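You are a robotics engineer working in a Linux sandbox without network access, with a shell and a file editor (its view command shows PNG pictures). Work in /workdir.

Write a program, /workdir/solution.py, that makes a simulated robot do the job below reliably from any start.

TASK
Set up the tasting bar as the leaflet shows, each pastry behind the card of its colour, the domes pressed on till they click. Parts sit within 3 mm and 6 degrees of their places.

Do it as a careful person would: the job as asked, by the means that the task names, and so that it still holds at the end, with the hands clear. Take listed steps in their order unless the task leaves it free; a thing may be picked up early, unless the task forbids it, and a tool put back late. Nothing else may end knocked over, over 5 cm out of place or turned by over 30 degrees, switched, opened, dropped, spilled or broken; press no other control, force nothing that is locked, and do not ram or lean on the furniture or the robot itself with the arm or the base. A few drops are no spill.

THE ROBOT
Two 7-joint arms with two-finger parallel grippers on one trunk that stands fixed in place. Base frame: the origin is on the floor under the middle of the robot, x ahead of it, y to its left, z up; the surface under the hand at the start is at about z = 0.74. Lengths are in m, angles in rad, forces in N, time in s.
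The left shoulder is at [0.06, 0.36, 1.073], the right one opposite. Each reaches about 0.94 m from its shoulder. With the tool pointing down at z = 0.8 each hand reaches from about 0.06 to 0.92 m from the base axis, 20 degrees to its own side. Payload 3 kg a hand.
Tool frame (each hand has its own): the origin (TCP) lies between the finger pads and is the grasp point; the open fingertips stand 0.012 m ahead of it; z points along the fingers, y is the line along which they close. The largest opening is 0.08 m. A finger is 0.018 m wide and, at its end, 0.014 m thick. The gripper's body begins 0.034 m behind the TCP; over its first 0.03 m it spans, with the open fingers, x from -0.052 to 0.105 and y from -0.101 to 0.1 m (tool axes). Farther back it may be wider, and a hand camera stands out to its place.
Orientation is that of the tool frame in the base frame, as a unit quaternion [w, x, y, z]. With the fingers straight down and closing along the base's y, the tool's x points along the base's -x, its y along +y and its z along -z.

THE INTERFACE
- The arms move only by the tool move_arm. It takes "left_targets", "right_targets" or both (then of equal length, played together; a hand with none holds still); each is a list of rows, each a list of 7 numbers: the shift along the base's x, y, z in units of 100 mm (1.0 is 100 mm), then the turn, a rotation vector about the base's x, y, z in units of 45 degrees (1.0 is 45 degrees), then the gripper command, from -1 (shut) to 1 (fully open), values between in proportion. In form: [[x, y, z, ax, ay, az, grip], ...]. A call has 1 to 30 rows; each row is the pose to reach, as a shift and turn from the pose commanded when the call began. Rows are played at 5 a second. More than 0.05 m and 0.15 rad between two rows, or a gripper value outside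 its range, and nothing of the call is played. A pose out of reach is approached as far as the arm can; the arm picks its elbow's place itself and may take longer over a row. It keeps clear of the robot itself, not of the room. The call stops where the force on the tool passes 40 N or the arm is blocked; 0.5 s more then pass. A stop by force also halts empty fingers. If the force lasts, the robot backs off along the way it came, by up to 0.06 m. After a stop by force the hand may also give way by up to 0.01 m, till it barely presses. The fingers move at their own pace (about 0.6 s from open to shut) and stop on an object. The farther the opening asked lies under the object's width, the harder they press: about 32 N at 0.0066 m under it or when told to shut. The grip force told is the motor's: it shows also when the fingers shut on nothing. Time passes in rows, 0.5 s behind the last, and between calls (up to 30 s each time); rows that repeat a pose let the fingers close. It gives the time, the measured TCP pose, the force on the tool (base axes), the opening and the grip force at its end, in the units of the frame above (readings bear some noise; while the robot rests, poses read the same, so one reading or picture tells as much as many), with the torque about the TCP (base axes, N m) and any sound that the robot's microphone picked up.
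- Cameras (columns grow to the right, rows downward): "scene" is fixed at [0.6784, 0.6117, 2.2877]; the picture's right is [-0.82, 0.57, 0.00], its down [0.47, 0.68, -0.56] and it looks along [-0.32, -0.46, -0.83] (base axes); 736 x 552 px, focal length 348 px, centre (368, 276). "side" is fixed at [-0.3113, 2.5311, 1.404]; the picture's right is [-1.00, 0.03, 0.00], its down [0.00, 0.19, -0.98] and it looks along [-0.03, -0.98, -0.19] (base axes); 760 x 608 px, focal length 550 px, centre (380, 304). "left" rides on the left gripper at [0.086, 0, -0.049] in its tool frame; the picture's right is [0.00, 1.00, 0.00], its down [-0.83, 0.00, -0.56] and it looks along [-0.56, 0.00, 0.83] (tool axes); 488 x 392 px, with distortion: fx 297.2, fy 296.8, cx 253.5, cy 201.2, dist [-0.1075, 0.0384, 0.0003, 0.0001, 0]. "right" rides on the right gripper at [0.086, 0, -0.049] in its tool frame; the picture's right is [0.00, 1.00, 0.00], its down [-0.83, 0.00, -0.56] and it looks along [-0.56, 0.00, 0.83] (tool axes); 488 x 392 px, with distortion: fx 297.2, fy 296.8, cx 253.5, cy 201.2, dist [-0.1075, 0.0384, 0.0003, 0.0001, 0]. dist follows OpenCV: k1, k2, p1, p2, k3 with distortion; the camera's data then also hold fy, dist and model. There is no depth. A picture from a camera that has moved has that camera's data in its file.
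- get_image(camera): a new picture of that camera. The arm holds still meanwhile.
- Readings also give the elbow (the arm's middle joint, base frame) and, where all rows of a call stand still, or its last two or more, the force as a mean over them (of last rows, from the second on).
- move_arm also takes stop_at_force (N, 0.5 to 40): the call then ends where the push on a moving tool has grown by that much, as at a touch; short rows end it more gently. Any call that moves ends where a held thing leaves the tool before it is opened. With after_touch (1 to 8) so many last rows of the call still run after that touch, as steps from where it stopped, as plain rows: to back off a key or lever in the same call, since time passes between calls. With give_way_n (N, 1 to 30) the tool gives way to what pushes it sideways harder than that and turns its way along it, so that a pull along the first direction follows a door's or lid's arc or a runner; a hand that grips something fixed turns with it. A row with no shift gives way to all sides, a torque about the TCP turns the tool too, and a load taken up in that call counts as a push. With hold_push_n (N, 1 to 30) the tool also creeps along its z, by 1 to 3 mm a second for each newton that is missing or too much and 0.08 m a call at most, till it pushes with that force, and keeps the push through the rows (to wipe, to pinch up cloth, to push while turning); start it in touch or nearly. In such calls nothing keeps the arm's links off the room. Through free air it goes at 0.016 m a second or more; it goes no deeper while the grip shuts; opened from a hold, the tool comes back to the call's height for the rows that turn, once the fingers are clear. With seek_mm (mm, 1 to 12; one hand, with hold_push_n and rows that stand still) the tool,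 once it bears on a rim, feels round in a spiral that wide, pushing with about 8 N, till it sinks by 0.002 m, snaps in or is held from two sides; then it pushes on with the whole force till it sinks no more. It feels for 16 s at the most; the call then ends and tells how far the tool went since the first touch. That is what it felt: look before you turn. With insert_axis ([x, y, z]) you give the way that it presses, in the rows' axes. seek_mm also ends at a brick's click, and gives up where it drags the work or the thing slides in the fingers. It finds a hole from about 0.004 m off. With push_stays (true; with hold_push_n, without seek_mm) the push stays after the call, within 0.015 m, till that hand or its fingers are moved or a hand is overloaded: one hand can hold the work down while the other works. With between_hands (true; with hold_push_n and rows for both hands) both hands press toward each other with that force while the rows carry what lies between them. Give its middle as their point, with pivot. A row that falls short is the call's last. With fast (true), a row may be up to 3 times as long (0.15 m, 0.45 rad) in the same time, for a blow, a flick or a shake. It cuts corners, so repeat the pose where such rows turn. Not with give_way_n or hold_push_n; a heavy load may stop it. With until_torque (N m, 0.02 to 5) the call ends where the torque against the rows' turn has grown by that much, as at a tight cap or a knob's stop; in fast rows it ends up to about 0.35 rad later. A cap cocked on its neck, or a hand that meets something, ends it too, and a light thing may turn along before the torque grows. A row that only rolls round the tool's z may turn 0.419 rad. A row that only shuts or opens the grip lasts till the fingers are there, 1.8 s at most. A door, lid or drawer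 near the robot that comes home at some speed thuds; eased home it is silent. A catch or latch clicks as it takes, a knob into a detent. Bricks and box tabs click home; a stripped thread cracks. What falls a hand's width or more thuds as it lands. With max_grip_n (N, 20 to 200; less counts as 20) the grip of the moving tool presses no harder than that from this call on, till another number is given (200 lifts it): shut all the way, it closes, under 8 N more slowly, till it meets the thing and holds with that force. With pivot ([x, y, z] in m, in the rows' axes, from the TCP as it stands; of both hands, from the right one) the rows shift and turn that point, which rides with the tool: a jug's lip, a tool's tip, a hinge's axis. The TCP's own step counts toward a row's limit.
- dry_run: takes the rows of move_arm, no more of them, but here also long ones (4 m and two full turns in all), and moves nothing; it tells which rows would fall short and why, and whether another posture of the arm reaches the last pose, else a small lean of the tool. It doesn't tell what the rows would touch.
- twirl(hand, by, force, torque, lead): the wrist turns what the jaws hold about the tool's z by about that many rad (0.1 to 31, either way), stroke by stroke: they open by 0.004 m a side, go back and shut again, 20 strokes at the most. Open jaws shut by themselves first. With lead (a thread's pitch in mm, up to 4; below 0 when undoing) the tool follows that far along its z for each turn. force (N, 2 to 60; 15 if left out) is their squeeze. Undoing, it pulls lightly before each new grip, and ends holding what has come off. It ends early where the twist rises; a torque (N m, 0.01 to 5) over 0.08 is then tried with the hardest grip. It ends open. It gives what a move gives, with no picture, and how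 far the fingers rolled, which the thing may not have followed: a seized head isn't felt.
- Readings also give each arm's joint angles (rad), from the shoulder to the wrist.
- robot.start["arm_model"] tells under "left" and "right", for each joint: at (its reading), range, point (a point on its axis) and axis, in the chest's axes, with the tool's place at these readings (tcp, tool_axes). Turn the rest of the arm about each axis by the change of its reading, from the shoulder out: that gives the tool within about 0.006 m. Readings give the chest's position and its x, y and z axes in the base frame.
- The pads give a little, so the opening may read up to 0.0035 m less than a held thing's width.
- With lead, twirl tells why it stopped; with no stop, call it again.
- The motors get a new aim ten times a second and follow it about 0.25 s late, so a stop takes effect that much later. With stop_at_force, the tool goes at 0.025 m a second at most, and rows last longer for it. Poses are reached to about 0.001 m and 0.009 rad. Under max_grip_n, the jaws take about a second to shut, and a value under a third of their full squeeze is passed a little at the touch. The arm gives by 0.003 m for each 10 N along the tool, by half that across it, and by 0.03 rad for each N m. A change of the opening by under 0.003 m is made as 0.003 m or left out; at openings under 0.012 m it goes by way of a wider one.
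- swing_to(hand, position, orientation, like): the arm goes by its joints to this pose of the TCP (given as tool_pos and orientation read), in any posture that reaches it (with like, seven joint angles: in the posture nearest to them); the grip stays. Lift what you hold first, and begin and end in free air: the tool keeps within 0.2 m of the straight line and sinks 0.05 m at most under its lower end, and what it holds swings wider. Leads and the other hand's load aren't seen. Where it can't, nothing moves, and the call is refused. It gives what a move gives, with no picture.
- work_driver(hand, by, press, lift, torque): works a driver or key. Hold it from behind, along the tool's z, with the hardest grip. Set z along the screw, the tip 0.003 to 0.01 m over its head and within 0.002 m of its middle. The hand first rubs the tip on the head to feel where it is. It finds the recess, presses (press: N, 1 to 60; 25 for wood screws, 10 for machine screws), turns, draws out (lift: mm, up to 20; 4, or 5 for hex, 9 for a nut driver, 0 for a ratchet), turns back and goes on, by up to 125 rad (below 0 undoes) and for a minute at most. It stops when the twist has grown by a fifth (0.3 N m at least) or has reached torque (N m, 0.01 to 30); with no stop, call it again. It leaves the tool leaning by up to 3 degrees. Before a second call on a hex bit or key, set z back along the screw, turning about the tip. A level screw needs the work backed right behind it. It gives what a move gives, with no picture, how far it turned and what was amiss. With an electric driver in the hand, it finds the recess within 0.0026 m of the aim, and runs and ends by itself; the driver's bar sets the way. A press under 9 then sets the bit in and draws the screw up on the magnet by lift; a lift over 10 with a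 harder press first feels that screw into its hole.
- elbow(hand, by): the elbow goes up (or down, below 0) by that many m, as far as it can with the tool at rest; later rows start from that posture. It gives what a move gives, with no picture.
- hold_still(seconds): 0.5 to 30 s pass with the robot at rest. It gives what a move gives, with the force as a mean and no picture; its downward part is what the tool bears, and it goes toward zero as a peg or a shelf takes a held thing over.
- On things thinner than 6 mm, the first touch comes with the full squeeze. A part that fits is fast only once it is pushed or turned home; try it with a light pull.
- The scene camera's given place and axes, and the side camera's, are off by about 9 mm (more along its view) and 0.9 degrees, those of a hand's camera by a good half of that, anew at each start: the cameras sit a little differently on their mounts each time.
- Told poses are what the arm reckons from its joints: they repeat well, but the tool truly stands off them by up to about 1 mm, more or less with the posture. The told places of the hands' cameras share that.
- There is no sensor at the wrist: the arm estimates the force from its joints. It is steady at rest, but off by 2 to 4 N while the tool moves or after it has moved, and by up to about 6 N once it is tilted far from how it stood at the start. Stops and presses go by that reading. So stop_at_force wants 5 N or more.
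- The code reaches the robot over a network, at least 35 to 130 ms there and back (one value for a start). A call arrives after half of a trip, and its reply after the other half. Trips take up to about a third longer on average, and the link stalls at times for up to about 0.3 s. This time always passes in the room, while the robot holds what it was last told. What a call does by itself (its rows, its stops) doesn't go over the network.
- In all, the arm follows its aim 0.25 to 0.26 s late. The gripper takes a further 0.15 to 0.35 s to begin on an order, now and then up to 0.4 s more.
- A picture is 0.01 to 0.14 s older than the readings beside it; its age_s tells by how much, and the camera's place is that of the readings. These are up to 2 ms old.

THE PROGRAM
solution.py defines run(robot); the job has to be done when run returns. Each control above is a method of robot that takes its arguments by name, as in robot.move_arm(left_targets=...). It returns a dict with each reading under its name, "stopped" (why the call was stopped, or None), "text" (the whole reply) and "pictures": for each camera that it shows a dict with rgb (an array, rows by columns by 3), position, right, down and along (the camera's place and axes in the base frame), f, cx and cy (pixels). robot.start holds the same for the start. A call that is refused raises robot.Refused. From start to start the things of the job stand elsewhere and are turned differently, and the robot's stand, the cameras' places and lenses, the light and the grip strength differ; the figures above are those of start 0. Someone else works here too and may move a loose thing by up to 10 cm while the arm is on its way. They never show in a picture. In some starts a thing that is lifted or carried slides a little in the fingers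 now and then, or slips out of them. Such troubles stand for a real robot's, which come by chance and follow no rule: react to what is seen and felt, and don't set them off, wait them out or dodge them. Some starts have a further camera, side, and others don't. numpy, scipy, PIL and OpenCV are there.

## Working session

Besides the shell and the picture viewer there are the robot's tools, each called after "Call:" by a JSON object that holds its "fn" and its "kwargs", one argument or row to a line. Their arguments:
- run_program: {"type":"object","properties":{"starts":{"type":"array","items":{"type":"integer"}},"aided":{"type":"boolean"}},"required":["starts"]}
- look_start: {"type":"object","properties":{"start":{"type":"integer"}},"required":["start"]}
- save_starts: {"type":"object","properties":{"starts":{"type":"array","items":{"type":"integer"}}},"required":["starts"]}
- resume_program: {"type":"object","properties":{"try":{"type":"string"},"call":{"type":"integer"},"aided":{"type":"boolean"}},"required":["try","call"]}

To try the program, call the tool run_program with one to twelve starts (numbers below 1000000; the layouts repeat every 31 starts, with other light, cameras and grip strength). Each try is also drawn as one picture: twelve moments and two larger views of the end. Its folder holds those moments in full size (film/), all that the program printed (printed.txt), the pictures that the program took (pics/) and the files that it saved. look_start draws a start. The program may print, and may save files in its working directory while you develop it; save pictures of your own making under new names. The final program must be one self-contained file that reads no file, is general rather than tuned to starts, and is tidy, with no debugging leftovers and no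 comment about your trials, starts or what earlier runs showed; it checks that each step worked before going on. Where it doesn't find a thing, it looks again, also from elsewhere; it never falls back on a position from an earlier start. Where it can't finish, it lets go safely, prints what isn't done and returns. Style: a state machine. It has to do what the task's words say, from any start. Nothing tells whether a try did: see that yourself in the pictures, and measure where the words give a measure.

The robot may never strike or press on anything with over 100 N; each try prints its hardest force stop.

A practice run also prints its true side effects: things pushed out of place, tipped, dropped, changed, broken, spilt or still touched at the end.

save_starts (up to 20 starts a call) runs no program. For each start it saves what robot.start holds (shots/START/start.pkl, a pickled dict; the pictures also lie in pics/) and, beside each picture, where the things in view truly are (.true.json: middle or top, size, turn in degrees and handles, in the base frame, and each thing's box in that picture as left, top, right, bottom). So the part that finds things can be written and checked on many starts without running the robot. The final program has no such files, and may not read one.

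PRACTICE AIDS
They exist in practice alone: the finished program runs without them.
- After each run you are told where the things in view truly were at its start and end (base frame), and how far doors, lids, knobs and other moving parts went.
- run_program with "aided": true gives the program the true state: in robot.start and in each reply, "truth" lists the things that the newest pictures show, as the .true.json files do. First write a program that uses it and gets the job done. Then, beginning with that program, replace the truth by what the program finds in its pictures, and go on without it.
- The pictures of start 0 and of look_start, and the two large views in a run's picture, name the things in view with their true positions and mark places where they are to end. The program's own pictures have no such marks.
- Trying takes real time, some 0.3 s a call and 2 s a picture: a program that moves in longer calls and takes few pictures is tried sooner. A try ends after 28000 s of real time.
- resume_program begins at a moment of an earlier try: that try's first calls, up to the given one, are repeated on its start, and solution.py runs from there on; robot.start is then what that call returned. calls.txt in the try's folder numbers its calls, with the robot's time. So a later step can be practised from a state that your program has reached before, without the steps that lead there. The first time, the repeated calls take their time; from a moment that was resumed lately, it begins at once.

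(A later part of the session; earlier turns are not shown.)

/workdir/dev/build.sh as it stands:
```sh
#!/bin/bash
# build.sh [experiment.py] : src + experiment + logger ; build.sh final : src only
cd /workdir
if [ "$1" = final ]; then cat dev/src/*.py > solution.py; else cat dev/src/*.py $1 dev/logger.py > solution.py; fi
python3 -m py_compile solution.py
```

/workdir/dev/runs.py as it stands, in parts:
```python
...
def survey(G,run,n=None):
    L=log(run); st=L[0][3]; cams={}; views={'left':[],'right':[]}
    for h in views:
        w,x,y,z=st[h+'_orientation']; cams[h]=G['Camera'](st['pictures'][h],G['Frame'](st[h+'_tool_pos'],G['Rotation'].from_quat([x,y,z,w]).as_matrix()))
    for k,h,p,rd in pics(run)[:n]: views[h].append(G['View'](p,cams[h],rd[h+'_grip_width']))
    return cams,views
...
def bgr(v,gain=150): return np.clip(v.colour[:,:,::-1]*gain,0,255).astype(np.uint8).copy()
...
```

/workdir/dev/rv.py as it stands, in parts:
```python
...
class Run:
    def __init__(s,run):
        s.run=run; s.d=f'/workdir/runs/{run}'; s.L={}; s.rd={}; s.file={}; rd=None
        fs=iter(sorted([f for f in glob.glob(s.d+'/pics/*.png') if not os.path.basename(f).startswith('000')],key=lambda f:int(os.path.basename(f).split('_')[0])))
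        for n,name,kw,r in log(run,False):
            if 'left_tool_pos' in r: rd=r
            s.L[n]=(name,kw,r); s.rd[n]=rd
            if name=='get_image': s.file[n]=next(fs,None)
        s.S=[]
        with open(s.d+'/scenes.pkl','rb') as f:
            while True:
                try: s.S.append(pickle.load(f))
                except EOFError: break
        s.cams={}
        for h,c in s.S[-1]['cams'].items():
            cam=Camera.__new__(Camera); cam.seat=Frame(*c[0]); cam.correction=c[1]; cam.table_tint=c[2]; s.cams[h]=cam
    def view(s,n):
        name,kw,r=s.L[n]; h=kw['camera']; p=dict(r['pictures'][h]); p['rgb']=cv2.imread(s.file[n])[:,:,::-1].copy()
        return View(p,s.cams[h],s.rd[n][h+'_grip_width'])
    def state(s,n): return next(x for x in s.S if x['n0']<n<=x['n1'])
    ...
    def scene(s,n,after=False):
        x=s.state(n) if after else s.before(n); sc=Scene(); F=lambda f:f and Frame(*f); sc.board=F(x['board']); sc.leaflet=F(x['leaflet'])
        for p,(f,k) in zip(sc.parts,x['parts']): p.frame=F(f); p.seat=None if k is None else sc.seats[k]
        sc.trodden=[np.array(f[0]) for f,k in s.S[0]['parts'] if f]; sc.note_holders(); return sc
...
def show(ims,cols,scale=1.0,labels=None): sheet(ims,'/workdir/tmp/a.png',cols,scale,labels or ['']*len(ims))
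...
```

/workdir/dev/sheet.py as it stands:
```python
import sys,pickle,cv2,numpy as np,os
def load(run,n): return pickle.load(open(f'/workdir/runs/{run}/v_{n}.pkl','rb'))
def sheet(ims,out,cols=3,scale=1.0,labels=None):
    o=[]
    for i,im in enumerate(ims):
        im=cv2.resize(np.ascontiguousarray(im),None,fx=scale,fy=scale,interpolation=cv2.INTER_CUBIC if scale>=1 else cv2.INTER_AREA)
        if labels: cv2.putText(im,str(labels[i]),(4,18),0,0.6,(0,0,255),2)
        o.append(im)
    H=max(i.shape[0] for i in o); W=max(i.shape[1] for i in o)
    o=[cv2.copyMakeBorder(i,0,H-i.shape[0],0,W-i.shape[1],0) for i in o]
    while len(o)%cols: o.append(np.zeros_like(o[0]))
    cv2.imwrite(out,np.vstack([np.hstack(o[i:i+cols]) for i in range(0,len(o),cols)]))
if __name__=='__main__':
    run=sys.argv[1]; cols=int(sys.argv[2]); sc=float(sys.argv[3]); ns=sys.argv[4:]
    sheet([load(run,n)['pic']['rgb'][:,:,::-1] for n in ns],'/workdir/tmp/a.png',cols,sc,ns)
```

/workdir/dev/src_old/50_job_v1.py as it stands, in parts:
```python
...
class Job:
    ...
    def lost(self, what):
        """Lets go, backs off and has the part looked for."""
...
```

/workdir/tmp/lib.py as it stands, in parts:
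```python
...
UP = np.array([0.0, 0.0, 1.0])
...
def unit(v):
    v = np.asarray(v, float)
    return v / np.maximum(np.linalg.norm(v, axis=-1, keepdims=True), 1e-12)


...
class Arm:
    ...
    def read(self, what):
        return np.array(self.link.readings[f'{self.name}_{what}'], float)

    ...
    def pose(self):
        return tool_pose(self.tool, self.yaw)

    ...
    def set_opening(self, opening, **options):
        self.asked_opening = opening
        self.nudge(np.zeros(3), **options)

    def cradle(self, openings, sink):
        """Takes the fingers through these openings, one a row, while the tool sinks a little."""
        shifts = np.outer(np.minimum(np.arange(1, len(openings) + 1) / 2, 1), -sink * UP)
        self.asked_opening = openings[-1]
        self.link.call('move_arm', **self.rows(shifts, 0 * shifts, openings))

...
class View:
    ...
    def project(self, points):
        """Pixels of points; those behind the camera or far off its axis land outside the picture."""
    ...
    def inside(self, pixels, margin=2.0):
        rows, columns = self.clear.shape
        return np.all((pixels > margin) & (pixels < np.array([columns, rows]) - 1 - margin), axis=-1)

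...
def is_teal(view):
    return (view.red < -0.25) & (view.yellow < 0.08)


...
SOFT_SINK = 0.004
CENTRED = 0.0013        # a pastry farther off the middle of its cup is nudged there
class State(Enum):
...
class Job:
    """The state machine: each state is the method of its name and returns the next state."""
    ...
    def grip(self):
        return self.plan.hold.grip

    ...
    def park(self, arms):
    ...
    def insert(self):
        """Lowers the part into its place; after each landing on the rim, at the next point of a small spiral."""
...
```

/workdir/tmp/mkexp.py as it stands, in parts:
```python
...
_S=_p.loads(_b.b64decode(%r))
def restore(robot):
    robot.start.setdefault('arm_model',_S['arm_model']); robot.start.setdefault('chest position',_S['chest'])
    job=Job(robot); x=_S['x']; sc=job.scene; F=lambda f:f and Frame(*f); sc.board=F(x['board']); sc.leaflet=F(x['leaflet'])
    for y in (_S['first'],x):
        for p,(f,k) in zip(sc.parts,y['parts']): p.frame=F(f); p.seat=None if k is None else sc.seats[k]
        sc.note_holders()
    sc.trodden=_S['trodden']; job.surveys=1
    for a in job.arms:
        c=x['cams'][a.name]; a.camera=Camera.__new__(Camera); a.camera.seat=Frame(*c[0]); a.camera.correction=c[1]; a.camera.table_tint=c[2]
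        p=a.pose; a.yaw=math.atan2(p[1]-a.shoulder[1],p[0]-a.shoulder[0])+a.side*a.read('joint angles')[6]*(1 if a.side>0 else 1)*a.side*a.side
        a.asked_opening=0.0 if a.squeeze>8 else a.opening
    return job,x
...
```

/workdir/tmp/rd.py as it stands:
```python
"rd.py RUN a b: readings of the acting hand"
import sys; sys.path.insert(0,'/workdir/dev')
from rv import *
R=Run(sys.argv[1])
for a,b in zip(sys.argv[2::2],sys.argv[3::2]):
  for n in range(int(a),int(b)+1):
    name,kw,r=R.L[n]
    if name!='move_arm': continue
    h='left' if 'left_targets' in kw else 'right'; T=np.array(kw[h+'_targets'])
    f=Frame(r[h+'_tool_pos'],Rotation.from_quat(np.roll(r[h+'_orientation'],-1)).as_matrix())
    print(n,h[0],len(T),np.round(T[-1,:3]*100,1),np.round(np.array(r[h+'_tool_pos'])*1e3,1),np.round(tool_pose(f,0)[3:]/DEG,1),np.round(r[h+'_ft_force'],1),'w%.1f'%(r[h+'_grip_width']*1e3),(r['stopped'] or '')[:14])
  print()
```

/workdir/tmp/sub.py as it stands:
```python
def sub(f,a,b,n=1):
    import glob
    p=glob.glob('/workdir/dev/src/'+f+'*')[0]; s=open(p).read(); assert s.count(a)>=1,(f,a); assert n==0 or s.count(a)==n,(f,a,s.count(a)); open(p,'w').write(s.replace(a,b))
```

View /workdir/runs/035_start7/film.png

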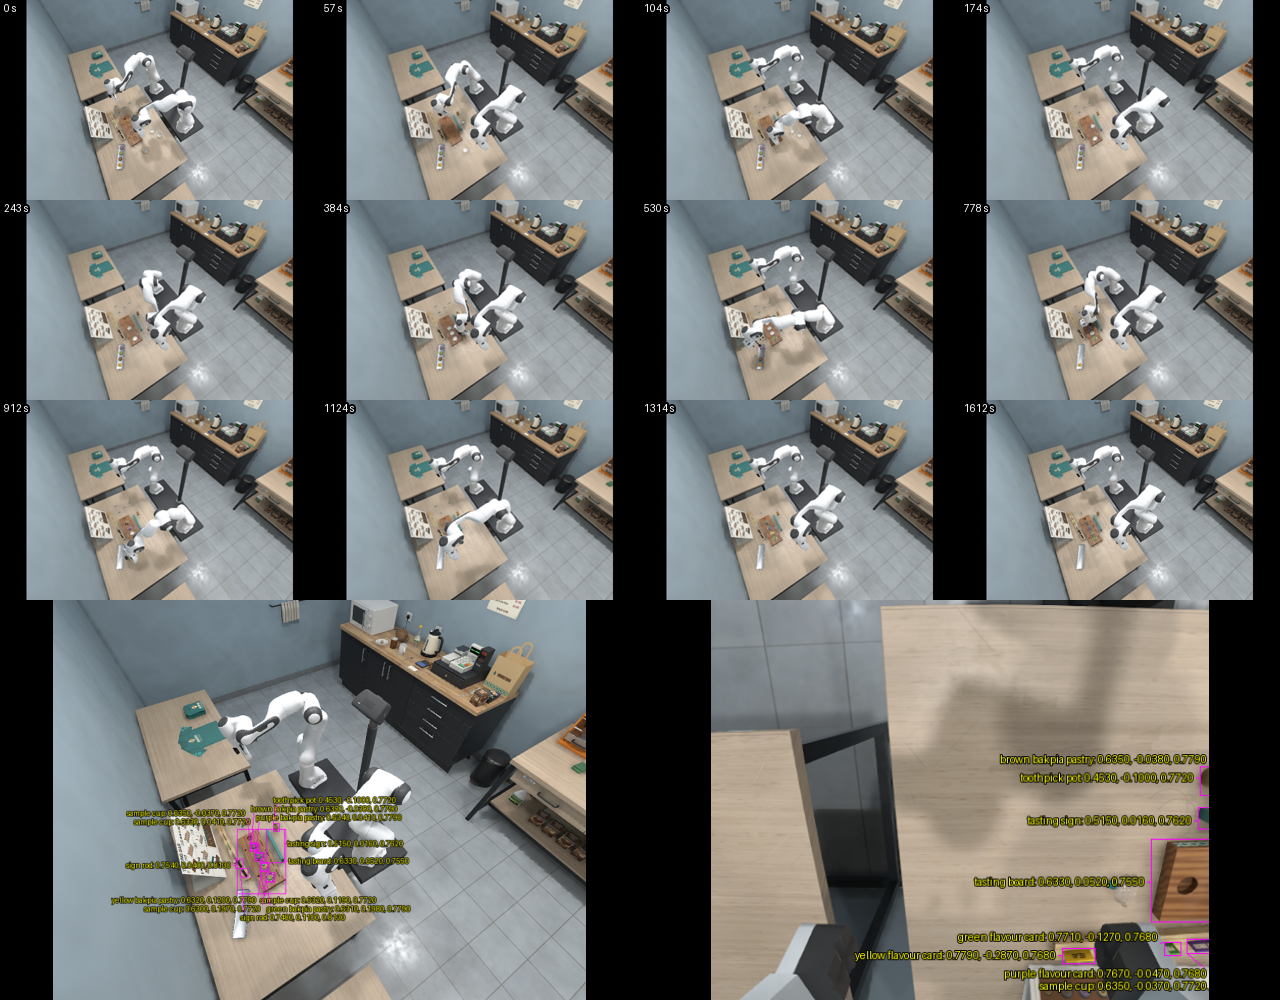

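```bash
cd /workdir; python3 - <<'E'
import sys,pickle; sys.path.insert(0,'/workdir/dev')
from rv import *
R=Run('035_start7')
for n in list(range(459,468))+list(range(533,540))+[545,546,560,561,570,583,597]:
    name,kw,r=R.L[n]
    if name=='move_arm':
        h='left' if 'left_targets' in kw else 'right'
        print(n,h,round(r[h+'_grip_width']*1e3,1),r[h+'_grasp_force'],r['stopped'],r.get('heard'),[round((x[6]+1)*40,1) for x in kw[h+'_targets']][:4])
import collections
for run in ('035_start7','035_start2','035_start10','035_start46'):
    R=Run(run); print(run,[(n,R.L[n][2].get('heard')) for n in R.L if R.L[n][2].get('heard')])
R=Run('035_start7')
for n in range(600,1104):
    name,kw,r=R.L[n]
    if name=='move_arm':
        h='left' if 'left_targets' in kw else 'right'
        if np.linalg.norm(r[h+'_ft_force'])>7: print(n,R.state(n)['state'],r[h+'_tool_pos'],r[h+'_ft_force'])
E
sed -n '/^[6-9][0-9][0-9] /p' runs/035_start7/trace.txt | grep -v -e " carry " -e " release " -e " choose " | cut -c1-130 | head -40
```

```text
460 left 56.2 0.1 None None [56.0, 56.0]
461 left 40.5 0.1 None None [40.5, 40.5, 40.5]
462 left 35.9 1.3 None None [35.2, 35.2, 36.5, 36.5]
463 left 35.9 1.0 None None [36.5, 36.5, 36.5, 36.5]
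465 left 35.9 1.8 None None [36.5, 36.5, 36.5, 36.5]
466 left 42.9 0.2 None None [42.5, 42.5, 42.5]
467 left 56.8 0.0 None None [56.5, 56.5, 56.5]
533 right 55.7 0.2 None None [56.0, 56.0]
534 right 40.9 0.1 None None [40.5, 40.5, 40.5]
535 right 35.7 3.6 None None [34.0, 34.0, 35.3, 35.3]
536 right 35.3 1.7 stopped in row 4 (right hand): the held thing left the tool; the commanded pose is now the measured one None [35.3, 35.3, 35.3, 35.3]
539 right 35.3 2.0 None None [35.3, 35.3, 35.3, 35.3]
545 right 35.3 2.0 None None [35.3, 35.3, 35.3, 35.3]
546 right 45.4 0.1 None None [45.5, 45.5, 45.5]
560 right 35.2 2.5 None None [34.0, 34.0, 35.3, 35.3]
561 right 35.0 1.9 None None [35.3, 35.3, 35.3, 35.3]
570 right 35.0 2.1 None None [35.3, 35.3, 35.3, 35.3]
583 right 37.4 0.3 None None [38.2, 38.2, 38.2]
597 right 37.6 0.8 None None [38.2, 38.2, 38.2]
035_start7 [(737, 'snap'), (872, 'snap'), (1013, 'snap')]
035_start2 [(642, 'snap'), (743, 'snap'), (772, 'snap'), (904, 'snap')]
035_start10 [(718, 'snap'), (748, 'snap'), (883, 'snap')]
035_start46 [(2388, 'snap'), (2527, 'snap')]
734 press [0.636, -0.0375, 0.819] [-0.4, 1.2, 7.5]
735 press [0.6362, -0.0374, 0.8189] [-1.5, 0.7, 11.1]
736 press [0.6365, -0.0373, 0.8188] [-2.8, 0.9, 13.0]
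737 press [0.6365, -0.037, 0.8179] [-5.2, 0.0, 14.8]
738 press [0.6364, -0.037, 0.818] [-2.0, 1.4, 6.8]
871 press [0.6345, 0.0423, 0.8176] [-0.8, 1.6, 7.6]
872 press [0.6348, 0.0423, 0.8165] [-0.9, 0.5, 10.4]
1011 press [0.6324, 0.1191, 0.8198] [-1.5, 1.6, 10.3]
1012 press [0.6328, 0.119, 0.8197] [-2.1, 1.8, 12.2]
1013 press [0.6322, 0.1191, 0.8186] [-1.8, 1.8, 14.1]
600 897 approach > GRASP yellow_pastry l M(0.7,0.5 0.94 94)
608 908 grasp > CARRY yellow_pastry l M(0.2,0.2 0.70 70) H(0.0,0.0 p0.0 y0.0 0.21 8)
620 980 survey > CHOOSE yellow_pastry l Rcu(-0.4,0.5 0.98 253) Rpa(1.6,0.5 0.98 296) Rpa(1.2,-0.0 0.88 271) Rpa(-0.2,-0.3 0.90 278
673 1011 approach > GRASP yellow_pastry l M(0.4,0.1 0.95 95)
680 1022 grasp > CARRY yellow_pastry l M(0.3,0.0 0.86 86) H(0.0,0.0 p0.0 y0.0 0.43 37)
690 1029 aim > INSERT yellow_pastry l H(0.0,0.0 p0.0 y0.0 0.55 47) B(-0.8,0.6 0.80 93) H(0.0,0.0 p0.0 y0.0 0.43 38) B(-0.4,0.9 0.6
694 1033 insert > RELEASE yellow_pastry l
698 1036 check > CHOOSE yellow_pastry l B(-0.8,0.7 0.85 112) M(0.3,1.4 0.99 76)
699 1046 centre > RELEASE yellow_pastry l B(-0.1,0.6 0.84 119)
708 1050 check > CHOOSE yellow_pastry l B(-0.3,0.8 0.90 130) Rpa(0.1,0.8 0.97 76)
709 1060 approach > GRASP dome r M(-0.2,-0.7 1.00 41)
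715 1069 grasp > CARRY dome r M(0.0,-0.1 1.00 42) H(0.0,0.0 p0.0 y0.0 0.77 59)
724 1077 aim > INSERT dome r H(0.0,2.5 p0.0 y0.0 0.61 47) B(0.2,0.0 0.97 117) Rpa(-0.5,-0.4 0.92 71) H(0.0,-2.5 p0.0 y0.0 0.91 70)
728 1081 insert > PRESS dome r left20.1
731 1090 press > RELEASE dome r
740 1093 check > CHOOSE dome r B(0.2,0.4 0.99 134) M(-0.4,-0.5 1.00 41)
741 1098 approach > GRASP dome r M(0.2,-0.6 1.00 41)
745 1107 grasp > CARRY dome r M(0.3,0.1 1.00 42) H(0.0,0.0 p0.0 y0.0 0.85 66)
756 1179 survey > SURVEY dome r Rpa(1.3,0.5 1.00 296) Rpa(0.1,0.8 0.98 309) Rpa(1.1,0.7 0.91 258) Rdo(0.3,-1.2 0.93 149) missing d
810 1239 survey > CHOOSE dome r Rpa(1.5,0.5 1.00 311) Rpa(0.1,0.8 0.95 300) Rpa(1.0,0.7 0.89 251) Rdo(0.2,-1.2 0.93 149) missing d
848 1251 approach > GRASP dome r M(-0.1,0.5 1.00 40)
852 1260 grasp > CARRY dome r M(0.1,-0.4 0.86 36) H(0.0,0.0 p0.0 y0.0 0.96 77)
861 1269 aim > INSERT dome r H(0.0,0.0 p0.0 y0.0 0.50 40) B(0.0,-0.1 0.97 141) Rpa(1.1,-0.5 0.68 52) H(0.0,0.0 p0.0 y0.0 0.80 63) 
865 1274 insert > PRESS dome r left19.0
868 1280 press > RELEASE dome r
875 1284 check > CHOOSE dome r B(-0.2,0.1 0.97 157) M(0.2,-0.7 0.95 39)
876 1289 approach > GRASP dome r M(0.5,0.3 1.00 40)
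880 1298 grasp > CARRY dome r M(-0.8,-0.8 0.69 29) H(0.0,0.0 p0.0 y0.0 0.72 56)
891 1373 survey > SURVEY dome r Rpa(1.4,0.4 1.00 297) Rpa(-0.1,0.6 0.99 303) Rdo(0.1,-0.2 0.99 155) Rdo(0.1,-0.0 1.00 145) missing
946 1434 survey > CHOOSE dome r Rpa(1.4,0.4 1.00 297) Rpa(-0.1,0.6 0.99 303) Rdo(0.0,-0.2 0.99 155) Rdo(0.0,-0.0 1.00 145) missing
984 1452 approach > GRASP dome l M(0.7,0.5 1.00 40)
990 1461 grasp > CARRY dome l M(-0.6,0.2 0.98 41) H(0.0,0.0 p0.0 y0.0 0.92 70)
999 1467 aim > INSERT dome l H(0.0,0.0 p0.0 y0.0 0.66 50) B(-0.6,0.6 0.94 113) Rpa(0.1,0.6 0.97 75) H(0.0,0.0 p0.0 y0.0 0.96 73) B
```

```bash
cd /workdir; python3 - <<'E'
import sys,pickle,glob,os; sys.path.insert(0,'/workdir/dev')
from rv import *
sq=[]
for d in sorted(glob.glob('runs/0[23]*')):
    run=os.path.basename(d)
    if run[:3] not in('025','031','033','035'): continue
    R=Run(run)
    for n in R.L:
        name,kw,r=R.L[n]
        if name=='move_arm':
            h='left' if 'left_targets' in kw else 'right'; g=[round((x[6]+1)*40,1) for x in kw[h+'_targets']]
            if g==[33.5]*3 and abs(kw[h+'_targets'][-1][2])<1e-9: print(run,n,R.state(n)['state'],round(r[h+'_grip_width']*1e3,1),r[h+'_grasp_force'],'before',R.rd[n-1][h+'_grasp_force'],round(R.rd[n-1][h+'_grip_width']*1e3,1))
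        if name=='get_image' and n<=R.S[-1]['n1'] and R.state(n)['state'] in('aim',) and R.state(n)['part'] in (6,7,8,9):
            h=kw['camera']; sq.append(R.rd[n][h+'_grasp_force'])
print(np.percentile(sq,[0,1,5,25,50,75,100]),len(sq))
E
grep -h "pastry" runs/03[35]*/trace.txt | grep -o "H([^)]*)" | awk '{print $4}' | sort -n | awk '{a[NR]=$1} END{for(i=1;i<=20;i++) printf "%s ", a[int(NR*i/20)]; print a[1],a[2],a[3],a[4],a[5],a[6],a[7],a[8],NR}'
```

```text
025_start1 176 grasp 33.8 0.0 before 0.1 36.7
025_start26 257 aim 33.9 0.1 before 0.0 36.8
025_start4 242 grasp 33.3 0.0 before 0.0 36.0
033_start46 179 grasp 33.4 2.4 before 0.5 36.6
033_start49 279 grasp 33.5 0.1 before 0.1 36.5
033_start51 258 grasp 33.8 0.1 before 0.1 36.7
035_start46 1345 aim 33.4 1.8 before 0.7 34.9
035_start46 1748 grasp 34.6 0.1 before 0.1 34.6
[0.    0.256 0.7   1.4   1.8   2.2   3.3  ] 279
0.01 0.02 0.02 0.04 0.38 0.51 0.56 0.61 0.62 0.63 0.65 0.69 0.70 0.74 0.75 0.77 0.79 0.83 0.90 0.93 0.00 0.00 0.00 0.00 0.00 0.00 0.00 0.00 270
```

```bash
cd /workdir; cat > tmp/e.py <<'E'
from sub import sub
sub('50',"""            snug = self.grip.width - 0.0006 * min(self.tries[part], 3)
            arm.set_opening(self.grip.width + 0.004, max_grip_n=part.grip_force)
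            arm.cradle([snug - 0.0013] * 2 + [snug] * 2, SOFT_SINK)
""","""            arm.set_opening(self.grip.width + 0.004, max_grip_n=part.grip_force)
            arm.cradle([self.grip.width - 0.0013] * 2 + [self.grip.width] * 2, SOFT_SINK)
""")
E
(cd tmp; python3 e.py); cat dev/logger.py; sed -n 1,30p dev/runs.py
```

```text
import pickle as _pk
class _Logged:
    def __init__(s,robot):
        s._r=robot; s.start=robot.start; s.Refused=robot.Refused; s._f=open('log.pkl','wb'); s.n=0; s._put('start',{},robot.start); s.t=0
    def _put(s,name,kw,r):
        r=dict(r); r['pictures']={c:{k:v for k,v in p.items() if k!='rgb'} for c,p in r.get('pictures',{}).items()}
        s.t=r.get('t',getattr(s,'t',0))
        _pk.dump((s.n,name,kw,r),s._f); s._f.flush()
    def __getattr__(s,name):
        def f(**kw):
            r=getattr(s._r,name)(**kw); s.n+=1; s._put(name,kw,r); return r
        return f
_run=run
def run(robot):
    global LOG,measure_held
    LOG=_Logged(robot); tr=open('trace.txt','w'); notes=[]; mm=lambda v:','.join('%.1f'%(x*1e3) for x in v); fr=open('scenes.pkl','wb')
    def wrapped(name):
        f=getattr(Job,name)
        def g(self):
            n=LOG.n; notes.clear(); r=f(self); p=self.plan
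            if name=='choose' and p: notes.append('cost %.0f yaw %.0f>%.0f pitch %.0f %s'%(p.cost,p.pick[3]/DEG,p.place[3]/DEG,p.pick[4]/DEG,type(p.seat).__name__))
            if name=='survey': notes[:]=[x for x in notes if x.startswith('R')]+['missing '+','.join(str(q) for q in self.scene.parts if not q.frame)]
            print(n,'%.0f'%LOG.t,name,'>',r.name,str(self.part).replace(' ','_'),self.arm and self.arm.name[0],*notes,file=tr,flush=True)
            F=lambda f:f and (f.origin,f.axes); sc=self.scene
            _pk.dump(dict(n0=n,n1=LOG.n,state=name,next=r.name,part=self.part and sc.parts.index(self.part),board=F(sc.board),leaflet=F(sc.leaflet),held=F(self.held),goal=self.goal,
                     seat=sc.seats.index(self.seat) if self.seat in sc.seats else None,parts=[(F(q.frame),q.seat and sc.seats.index(q.seat)) for q in sc.parts],
                     cams={a.name:a.camera and (F(a.camera.seat),a.camera.correction,a.camera.table_tint) for a in self.arms}),fr); fr.flush()
            return r
        setattr(Job,name,g)
    if 'Job' in globals():
        for st in State:
            if st.name!='DONE': wrapped(st.name.lower())
        mb,mh,ms,cb,lo,fa=Scene.measure_board,measure_held,Scene.measure,globals()['calibrate'],Arm.lower,Job.fail
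        def mb2(self,view,board,seat,load):
            f=mb(self,view,board,seat,load); notes.append('B(%s %.2f %d)'%(mm(self.board.local(f.frame(seat.frame.origin))[:2]-seat.frame.origin[:2]),f.share,f.count)); return f
        def mh2(view,part,held,*a):
            f=mh(view,part,held,*a); lv=upright(view.tool.origin,tool_pose(view.tool,0)[3]); o=view.tool@held; rv=cv2.Rodrigues(lv.axes.T@f.frame.axes@o.axes.T@lv.axes)[0][:,0]/DEG
            notes.append('H(%s p%.1f y%.1f %.2f %d)'%(mm((lv.local(f.frame.origin)-lv.local(o.origin))[::2]),rv[1],rv[2],f.share,f.count)); return f
        def ms2(self,part,views,frame,*a,**k):
            f=ms(self,part,views,frame,*a,**k)
            if len(views)==1 and f.share>.3 or part.seat: notes.append('%s(%s %.2f %d)'%('R'+part.name[:2] if part.seat else 'M',mm((f.frame.origin-frame.origin)[:2]),f.share,f.count))
            return f
        def cb2(views,coarse):
            f=cb(views,coarse); notes.append('Rcal(%.2f %d)'%(f.share,f.count)); return f
        def lo2(self,goal,force,step=0.004):
            h=lo(self,goal,force,step)
            if h>.0012: notes.append('left%.1f'%(h*1e3))
            return h
        def fa2(self,what): notes.append('!!'+what); return fa(self,what)
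        Scene.measure_board,measure_held,Scene.measure,Arm.lower,Job.fail=mb2,mh2,ms2,lo2,fa2; globals()['calibrate']=cb2
    _run(LOG)
import pickle,cv2,numpy as np,glob,os,sys,json
sys.path.insert(0,'/workdir/dev')
from sheet import sheet
def lib():
    g={}
    exec(compile(''.join(open(f).read() for f in sorted(glob.glob('/workdir/dev/src/*.py'))),'/workdir/tmp/lib.py','exec'),g)
    open('/workdir/tmp/lib.py','w').write(''.join(open(f).read() for f in sorted(glob.glob('/workdir/dev/src/*.py'))))
    return g
def log(run,rgb=True):
    d=run if '/' in run else f'/workdir/runs/{run}'; o=[]
    fs=iter(sorted([f for f in glob.glob(d+'/pics/*.png') if not os.path.basename(f).startswith('000')],key=lambda f:int(os.path.basename(f).split('_')[0])))
    with open(d+'/log.pkl','rb') as f:
        while True:
            try: n,name,kw,r=pickle.load(f)
            except EOFError: break
            if rgb:
                for c,p in r['pictures'].items():
                    fn=f'{d}/pics/000_{c}.png' if name=='start' else (next(fs) if name=='get_image' else '')
                    if os.path.exists(fn): p['rgb']=cv2.imread(fn)[:,:,::-1].copy(); p['file']=os.path.basename(fn)
            o.append((n,name,kw,r))
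    return o
def pics(run):
    "list of (n, hand, picture, readings)"
    o=[];rd=None
    for n,name,kw,r in log(run):
        if 'left_tool_pos' in r: rd=r
        if name=='get_image': o.append((n,kw['camera'],r['pictures'][kw['camera']],rd))
    return o
def truth(start):
    th={}
```

```bash
cd /workdir; python3 - <<'E'
import re
p='dev/runs.py'; s=open(p).read()
s=s.replace("def log(run,rgb=True):","""def keep(d):
    if glob.glob(d+'/pics/*.png') and not os.path.exists(d+'/pix'): os.rename(d+'/pics',d+'/pix')
def log(run,rgb=True):""").replace("; o=[]\n    fs=iter","; o=[]; keep(d)\n    fs=iter").replace("d+'/pics/*.png') if not os.path.basename","d+'/pix/*.png') if not os.path.basename").replace("{d}/pics/000_","{d}/pix/000_")
open(p,'w').write(s)
p='dev/rv.py'; s=open(p).read()
s=s.replace("rd=None\n        fs=iter","rd=None; keep(s.d)\n        fs=iter").replace("'/pics/*.png'","'/pix/*.png'")
s=s.replace("        s.cams={}\n","""        if os.path.exists(s.d+'/parent.pkl'):
            P=pickle.load(open(s.d+'/parent.pkl','rb')); s.S=[dict(P['first'],n0=-2,n1=-1),dict(P['x'],n0=-1,n1=0)]+s.S
            s.L[0][2].setdefault('arm_model',P['arm_model']); s.L[0][2].setdefault('chest position',P['chest'])
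        s.cams={}
""")
open(p,'w').write(s)
p='tmp/mkexp.py'; s=open(p).read()
s=s.replace("def restore(robot):\n","def restore(robot):\n    _p.dump(_S,open('parent.pkl','wb'))\n")
open(p,'w').write(s)
E
cat > tmp/b_look.py <<'E'
def run(robot):
    job,x=restore(robot); job.arm=max(job.arms,key=lambda a:np.linalg.norm(a.pose[:3]-a.park[:3])); job.lost_at=job.arm.pose[:3]
    job.part=job.scene.parts[x['part']]
    job.survey(); job.survey()
E
cat > tmp/b_go.py <<'E'
def run(robot):
    job,x=restore(robot); job.arm=max(job.arms,key=lambda a:np.linalg.norm(a.pose[:3]-a.park[:3])); job.lost_at=job.arm.pose[:3]
    job.part=lost=job.scene.parts[x['part']]
    choose=Job.choose
    Job.choose=lambda self: State.FINISH if lost.seat and not (isinstance(lost,Pastry) and np.linalg.norm(lost.offset)>CENTRED) or self.given_up else choose(self)
    job.run()
E
python3 tmp/mkexp.py 035_start7 756 tmp/b_look.py; sed -n '754,758p' runs/035_start7/calls.txt | cut -c1-100; python3 tmp/rd.py 035_start7 752 758
```

```text
754 1110.6 s move_arm
755 1112.2 s move_arm
756 1113.8 s move_arm
757 1113.9 s dry_run
758 1117.7 s move_arm
753 r 6 [-18.7  81.8  55.4] [ 641.4 -161.2  867.1] [ 0.7  0.  -0.1] [ 2.3 -0.7  0.3] w14.4 
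754 r 3 [0. 0. 0.] [ 641.5 -161.   867.2] [0.7 0.  0. ] [ 2.  -0.5  0.1] w20.5 
755 r 3 [0. 0. 0.] [ 641.5 -160.9  867.2] [0.7 0.  0. ] [ 2.1 -0.5  0.1] w34.6 
756 r 5 [ 0.  0. 50.] [ 641.4 -161.2  917.1] [0.7 0.  0. ] [ 0.1 -1.7 -0.4] w34.6 
758 r 16 [-221.4 -318.8  202.9] [ 420.3 -479.9 1120.2] [-0.  15.1 -0.2] [ 0.9 -0.7  0.8] w34.6 
```

Call:
{"fn": "resume_program", "kwargs": {
  "try": "035_start7",
  "call": 756,
  "aided": true
}}

```text
start 7: the program ran to its end; ended at 1241 s after 92 calls; force stops 0; side effects: taste bakpia3 broken; picture: runs/036_start7/film.png
truly, at the start (base frame, m): tasting board middle [0.633, 0.052, 0.755], turned -89.0 degrees; sample cup middle [0.357, 0.306, 0.75], turned 157.0 degrees; green bakpia pastry middle [0.836, 0.26, 0.756], turned 63.0 degrees; green flavour card middle [0.771, -0.127, 0.768], turned -87.0 degrees; sample cup middle [0.584, 0.373, 0.75], turned 119.0 degrees; yellow bakpia pastry middle [0.891, 0.367, 0.756], turned 63.0 degrees; yellow flavour card middle [0.779, -0.287, 0.768], turned -87.0 degrees; sample cup middle [0.45, 0.043, 0.75], turned 164.0 degrees; purple bakpia pastry middle [0.809, 0.207, 0.756], turned 63.0 degrees; purple flavour card middle [0.767, -0.047, 0.768], turned -87.0 degrees; sample cup middle [0.404, 0.216, 0.75], turned 26.0 degrees; brown bakpia pastry middle [0.863, 0.314, 0.756], turned 63.0 degrees; brown flavour card middle [0.775, -0.207, 0.768], turned -87.0 degrees; sign rod middle [0.748, 0.11, 0.813], turned 95.0 degrees; sign rod middle [0.754, 0.04, 0.813], turned 95.0 degrees; tasting sign middle [0.515, 0.016, 0.762], turned -91.0 degrees
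truly, at the end (base frame, m): tasting board middle [0.633, 0.052, 0.755], turned -89.0 degrees; sample cup middle [0.63, 0.119, 0.772], turned 158.0 degrees; green bakpia pastry middle [0.631, 0.198, 0.779], turned 56.0 degrees; green flavour card middle [0.771, -0.127, 0.768], turned -87.0 degrees; sample cup middle [0.63, 0.197, 0.772], turned 120.0 degrees; yellow bakpia pastry middle [0.631, 0.12, 0.779], turned 67.0 degrees; yellow flavour card middle [0.779, -0.287, 0.768], turned -87.0 degrees; sample cup middle [0.634, 0.042, 0.772], turned 170.0 degrees; purple bakpia pastry middle [0.634, 0.042, 0.779], turned 66.0 degrees; purple flavour card middle [0.767, -0.047, 0.768], turned -87.0 degrees; sample cup middle [0.635, -0.037, 0.772], turned 21.0 degrees; brown bakpia pastry middle [0.635, -0.038, 0.779], turned 68.0 degrees; brown flavour card middle [0.775, -0.207, 0.768], turned -87.0 degrees; sign rod middle [0.748, 0.11, 0.813], turned 95.0 degrees; sign rod middle [0.754, 0.04, 0.813], turned 95.0 degrees; tasting sign middle [0.515, 0.016, 0.762], turned -91.0 degrees
```

```bash
cd /workdir; cat > tmp/near.py <<'E'
"near.py RUN x y z [k] [crop]: crops of the nearest views at a place"
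import sys; sys.path.insert(0,'/workdir/dev')
from rv import *
R=Run(sys.argv[1]); c=np.array(list(map(float,sys.argv[2:5]))); k=int((sys.argv+[6])[5]); h=int((sys.argv+[0,80])[6]) or 80
vs=[(n,R.view(n)) for n in R.file]; vs=[(n,v) for n,v in vs if v.inside(v.project(c))]; vs.sort(key=lambda e:np.linalg.norm(e[1].place-c)); ims=[]
for n,v in vs[:k]:
    p=v.project(c); im=cv2.getRectSubPix(bgr(v),(2*h,2*h),(float(p[0]),float(p[1]))); ims.append(cv2.resize(im,(440,440),interpolation=cv2.INTER_CUBIC))
show(ims,3,1,[str(n) for n,v in vs[:k]])
E
python3 tmp/near.py 036_start7 .641 -.18 .755 6 70; python3 tmp/mkexp.py 035_start10 597 tmp/b_look.py
```

```text
(no output)
```

View /workdir/tmp/a.png

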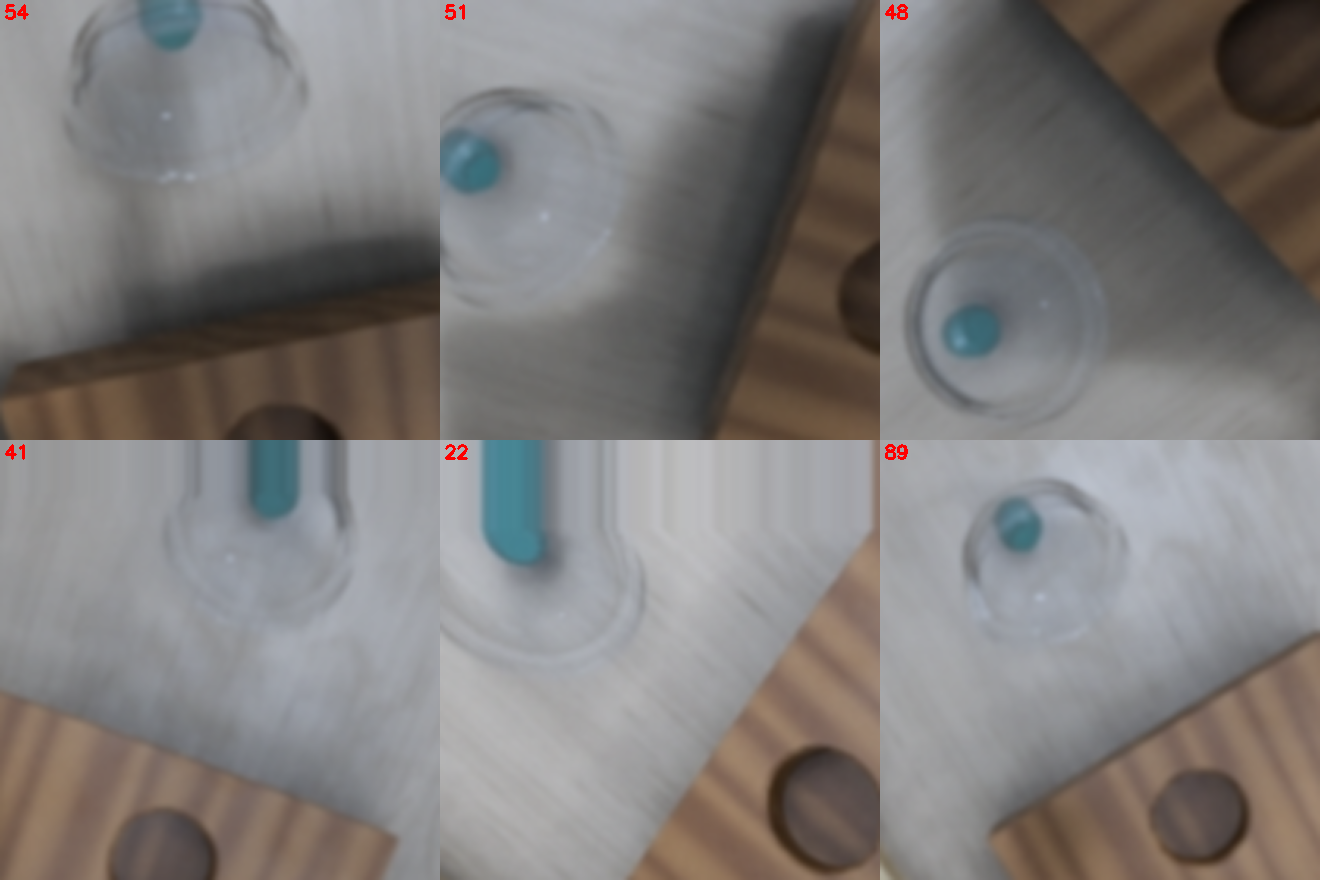

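```bash
cd /workdir; cat dev/src/10_view.py | sed -n 1,124p | grep -v '^$' | head -90; cat > tmp/q4.py <<'E'
import sys; sys.path.insert(0,'/workdir/dev')
from rv import *
R=Run('036_start7'); c=np.array([.63,-.21,.75])
vs=[(n,R.view(n)) for n in R.file]; vs=[(n,v) for n,v in vs if v.inside(v.project(c))]; vs.sort(key=lambda e:np.linalg.norm(e[1].place-c))
obs=[]
for n,v in vs:
    m=is_teal(v); ys,xs=np.nonzero(m); p=v.project(c); k=np.hypot(xs-p[0],ys-p[1])<35
    if k.sum()>30 and ys[k].min()>2: obs.append((v,np.array([xs[k].mean(),ys[k].mean()])))
r=least_squares(lambda x:np.concatenate([v.project(x)-p for v,p in obs]),c,loss='soft_l1'); print(r.x,len(obs),np.abs(r.fun).mean()); c=r.x
ims=[]
for n,v in vs[:9]:
    d=np.linalg.norm(v.place-c); h=int(.05/d*297); p=v.project(c+.012*UP); im=cv2.getRectSubPix(bgr(v),(2*h,2*h),(float(p[0]),float(p[1]))); im=cv2.resize(im,(400,400),interpolation=cv2.INTER_CUBIC).astype(float); im=np.clip((im-im.mean())*2+128,0,255).astype(np.uint8); ims.append(im)
    print(n,np.round(unit(v.place-c),2),round(d,2))
show(ims,3,1,[str(n) for n,v in vs[:9]])
E
python3 tmp/q4.py
```

```text
# ---------------------------------------------------------------- pictures
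class Camera:
    """What is known about a hand camera: its told seat in the tool, the correction to it, its colour cast."""
    def __init__(self, picture, tool):
        self.seat = tool.inverse() @ told_frame(picture)
        self.correction = np.zeros(6)
        self.table_tint = None
def told_frame(picture):
    u, _, vt = np.linalg.svd(np.array([picture['right'], picture['down'], picture['along']], float).T)
    return Frame(picture['position'], u @ vt)
class View:
    """One picture of a hand camera, with its colours scaled so that the table top is (1, 1, 1)."""
    def __init__(self, picture, camera, opening):
        self.camera, self.opening = camera, opening
        self.told = told_frame(picture)
        self.tool = self.told @ camera.seat.inverse()
        self.focal = np.array([picture['f'], picture.get('fy', picture['f'])])
        self.centre = np.array([picture['cx'], picture['cy']])
        self.dist = np.array(picture.get('dist', np.zeros(5)), float)
        self.clear = np.ones(picture['rgb'].shape[:2], np.uint8)
        self.update()
        rgb = cv2.GaussianBlur(picture['rgb'].astype(np.float32), (0, 0), 0.6) + 4.0
        self.colour = rgb / self.table_colour(rgb)
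        log = np.log(cv2.GaussianBlur(self.colour, (0, 0), 0.7))
        self.light, self.red, self.yellow = log.mean(axis=2), log[..., 0] - log[..., 1], log[..., 1] - log[..., 2]
    def correct(self, correction):
        self.frame = self.told.moved(correction)
        self.place = self.frame.origin
    def update(self):
        """Applies the camera's correction and leaves out the fingers."""
        self.correct(self.camera.correction)
        self.clear[:] = 1
        for side in (1, -1):
            for piece in finger_pieces(side, self.opening):
                self.hide(self.tool(piece))
    def table_colour(self, rgb):
        x, y = np.meshgrid(np.arange(*WORK_X, 0.005), np.arange(*WORK_Y, 0.005))
        pixels = self.project(np.stack([x, y, 0 * x + TABLE_Z], -1))
        seen = np.log(sample(rgb, np.vstack([pixels[self.sees(pixels)], self.centre])))
        tints = -np.diff(seen, axis=1)
        tint = np.median(tints, axis=0) if self.camera.table_tint is None else self.camera.table_tint
        level = np.median(seen[:, 1])
        for radius in ((0.15, 0.08, 0.05) if self.camera.table_tint is None else (0.04,)):
            near = np.linalg.norm(tints - tint, axis=1) < radius
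            if near.sum() > 0.1 * len(near):
                tint, level = np.median(tints[near], axis=0), np.median(seen[near, 1])
        if self.camera.table_tint is None:
            self.camera.table_tint = tint
        return np.exp(level + np.array([tint[0], 0, -tint[1]])).astype(np.float32)
    def hide(self, points, margin=3):
        """Leaves out what lies behind the convex body with these corner points."""
        hull = cv2.convexHull(np.clip(self.project(points), -2000, 2000).round().astype(np.int32))
        cv2.fillConvexPoly(self.clear, hull, 0)
        cv2.polylines(self.clear, [hull], True, 0, 2 * margin + 1)
    def without(self, solids):
        """A copy that also leaves out these solids."""
        view = copy.copy(self)
        view.clear = self.clear.copy()
        for solid in solids:
            points = solid.hull[self.frame.local(solid.hull)[:, 2] > 0.005]
            if len(points) > 2:
                view.hide(points, 1)
        return view
    def project(self, points):
        """Pixels of points; those behind the camera or far off its axis land outside the picture."""
        q = self.frame.local(points)
        depth = np.maximum(q[..., 2], 1e-4)
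        x, y = np.clip(q[..., 0] / depth, -9, 9), np.clip(q[..., 1] / depth, -9, 9)
        r2 = np.minimum(x * x + y * y, 2.5)
        k1, k2, p1, p2, k3 = self.dist
        gain = 1 + r2 * (k1 + r2 * (k2 + r2 * k3))
        xy = np.stack([x * gain + 2 * p1 * x * y + p2 * (r2 + 2 * x * x),
                       y * gain + p1 * (r2 + 2 * y * y) + 2 * p2 * x * y], -1)
        return xy * self.focal + self.centre
    def rays(self, pixels):
        k = np.array([[self.focal[0], 0, self.centre[0]], [0, self.focal[1], self.centre[1]], [0, 0, 1]])
        n = cv2.undistortPointsIter(np.asarray(pixels, float).reshape(-1, 1, 2), k, self.dist, None, None,
                                    (cv2.TERM_CRITERIA_COUNT, 15, 0)).reshape(-1, 2)
        return unit(np.c_[n, np.ones(len(n))] @ self.frame.axes.T)
    def on_level(self, pixels, z):
        d = self.rays(pixels)
        return self.place + d * ((z - self.place[2]) / np.minimum(d[:, 2], -1e-3))[:, None]
    def inside(self, pixels, margin=2.0):
        rows, columns = self.clear.shape
        return np.all((pixels > margin) & (pixels < np.array([columns, rows]) - 1 - margin), axis=-1)
    def sees(self, pixels, margin=2.0):
        """Which pixels lie in the picture and clear of the fingers and of what they hold."""
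        return self.inside(pixels, margin) & (sample(self.clear, pixels) > 0)
def sample(image, pixels):
    """The image's values at any array of pixels."""
[ 0.64331168 -0.23403592  0.74938919] 14 0.8009188200628502
54 [-0.06 -0.02  1.  ] 0.25
51 [-0.29  0.17  0.94] 0.26
48 [-0.22  0.43  0.87] 0.29
41 [0.05 0.23 0.97] 0.35
22 [-0.24  0.5   0.83] 0.37
89 [-0.    0.12  0.99] 0.37
86 [ 0.41 -0.27  0.87] 0.37
45 [-0.23  0.66  0.71] 0.43
92 [-0.63 -0.11  0.77] 0.43
```

View /workdir/tmp/a.png

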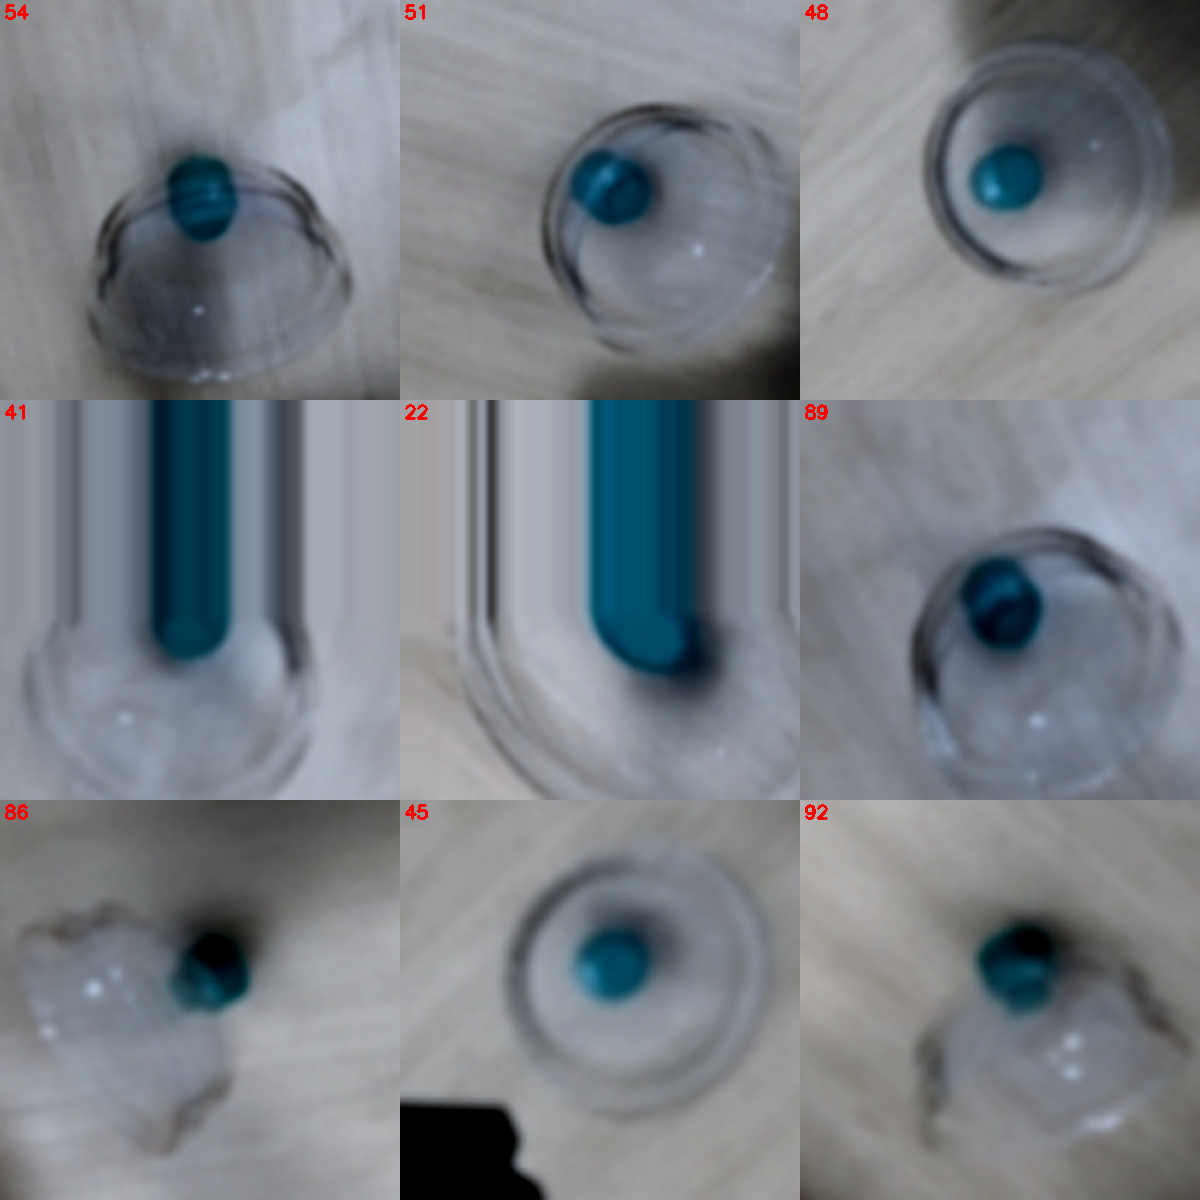

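Call:
{"fn": "resume_program", "kwargs": {
  "try": "035_start10",
  "call": 597,
  "aided": true
}}

```text
start 10: the program ran to its end; ended at 997 s after 95 calls; force stops 0; side effects: none; picture: runs/037_start10/film.png
truly, at the start (base frame, m): tasting board middle [0.574, -0.008, 0.755], turned -97.0 degrees; sample cup middle [0.811, 0.459, 0.75], turned 5.0 degrees; green bakpia pastry middle [0.749, 0.207, 0.756], turned 91.0 degrees; green flavour card middle [0.722, -0.158, 0.768], turned -89.0 degrees; sample cup middle [0.874, 0.236, 0.75], turned 154.0 degrees; yellow bakpia pastry middle [0.746, 0.327, 0.756], turned 91.0 degrees; yellow flavour card middle [0.723, -0.318, 0.768], turned -89.0 degrees; sample cup middle [0.482, 0.357, 0.75], turned -43.0 degrees; purple bakpia pastry middle [0.75, 0.147, 0.756], turned 91.0 degrees; purple flavour card middle [0.721, -0.078, 0.768], turned -89.0 degrees; sample cup middle [0.63, 0.419, 0.75], turned -102.0 degrees; brown bakpia pastry middle [0.747, 0.267, 0.756], turned 91.0 degrees; brown flavour card middle [0.722, -0.238, 0.768], turned -89.0 degrees; sign rod middle [0.78, 0.055, 0.813], turned 90.0 degrees; sign rod middle [0.78, -0.015, 0.813], turned 90.0 degrees; tasting sign middle [0.363, 0.01, 0.762], turned -109.0 degrees
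truly, at the end (base frame, m): tasting board middle [0.574, -0.007, 0.755], turned -97.0 degrees; sample cup middle [0.573, -0.018, 0.772], turned 7.0 degrees; green bakpia pastry middle [0.591, 0.137, 0.779], turned 102.0 degrees; green flavour card middle [0.722, -0.158, 0.768], turned -89.0 degrees; sample cup middle [0.563, -0.097, 0.772], turned 157.0 degrees; yellow bakpia pastry middle [0.582, 0.06, 0.779], turned 96.0 degrees; yellow flavour card middle [0.723, -0.318, 0.768], turned -89.0 degrees; sample cup middle [0.582, 0.06, 0.772], turned -40.0 degrees; purple bakpia pastry middle [0.573, -0.018, 0.779], turned 102.0 degrees; purple flavour card middle [0.721, -0.078, 0.768], turned -89.0 degrees; sample cup middle [0.591, 0.137, 0.772], turned -97.0 degrees; brown bakpia pastry middle [0.56, -0.102, 0.786], turned 146.0 degrees; brown flavour card middle [0.722, -0.238, 0.768], turned -89.0 degrees; sign rod middle [0.78, 0.055, 0.813], turned 90.0 degrees; sign rod middle [0.78, -0.015, 0.813], turned 90.0 degrees; tasting sign middle [0.363, 0.01, 0.762], turned -109.0 degrees
```

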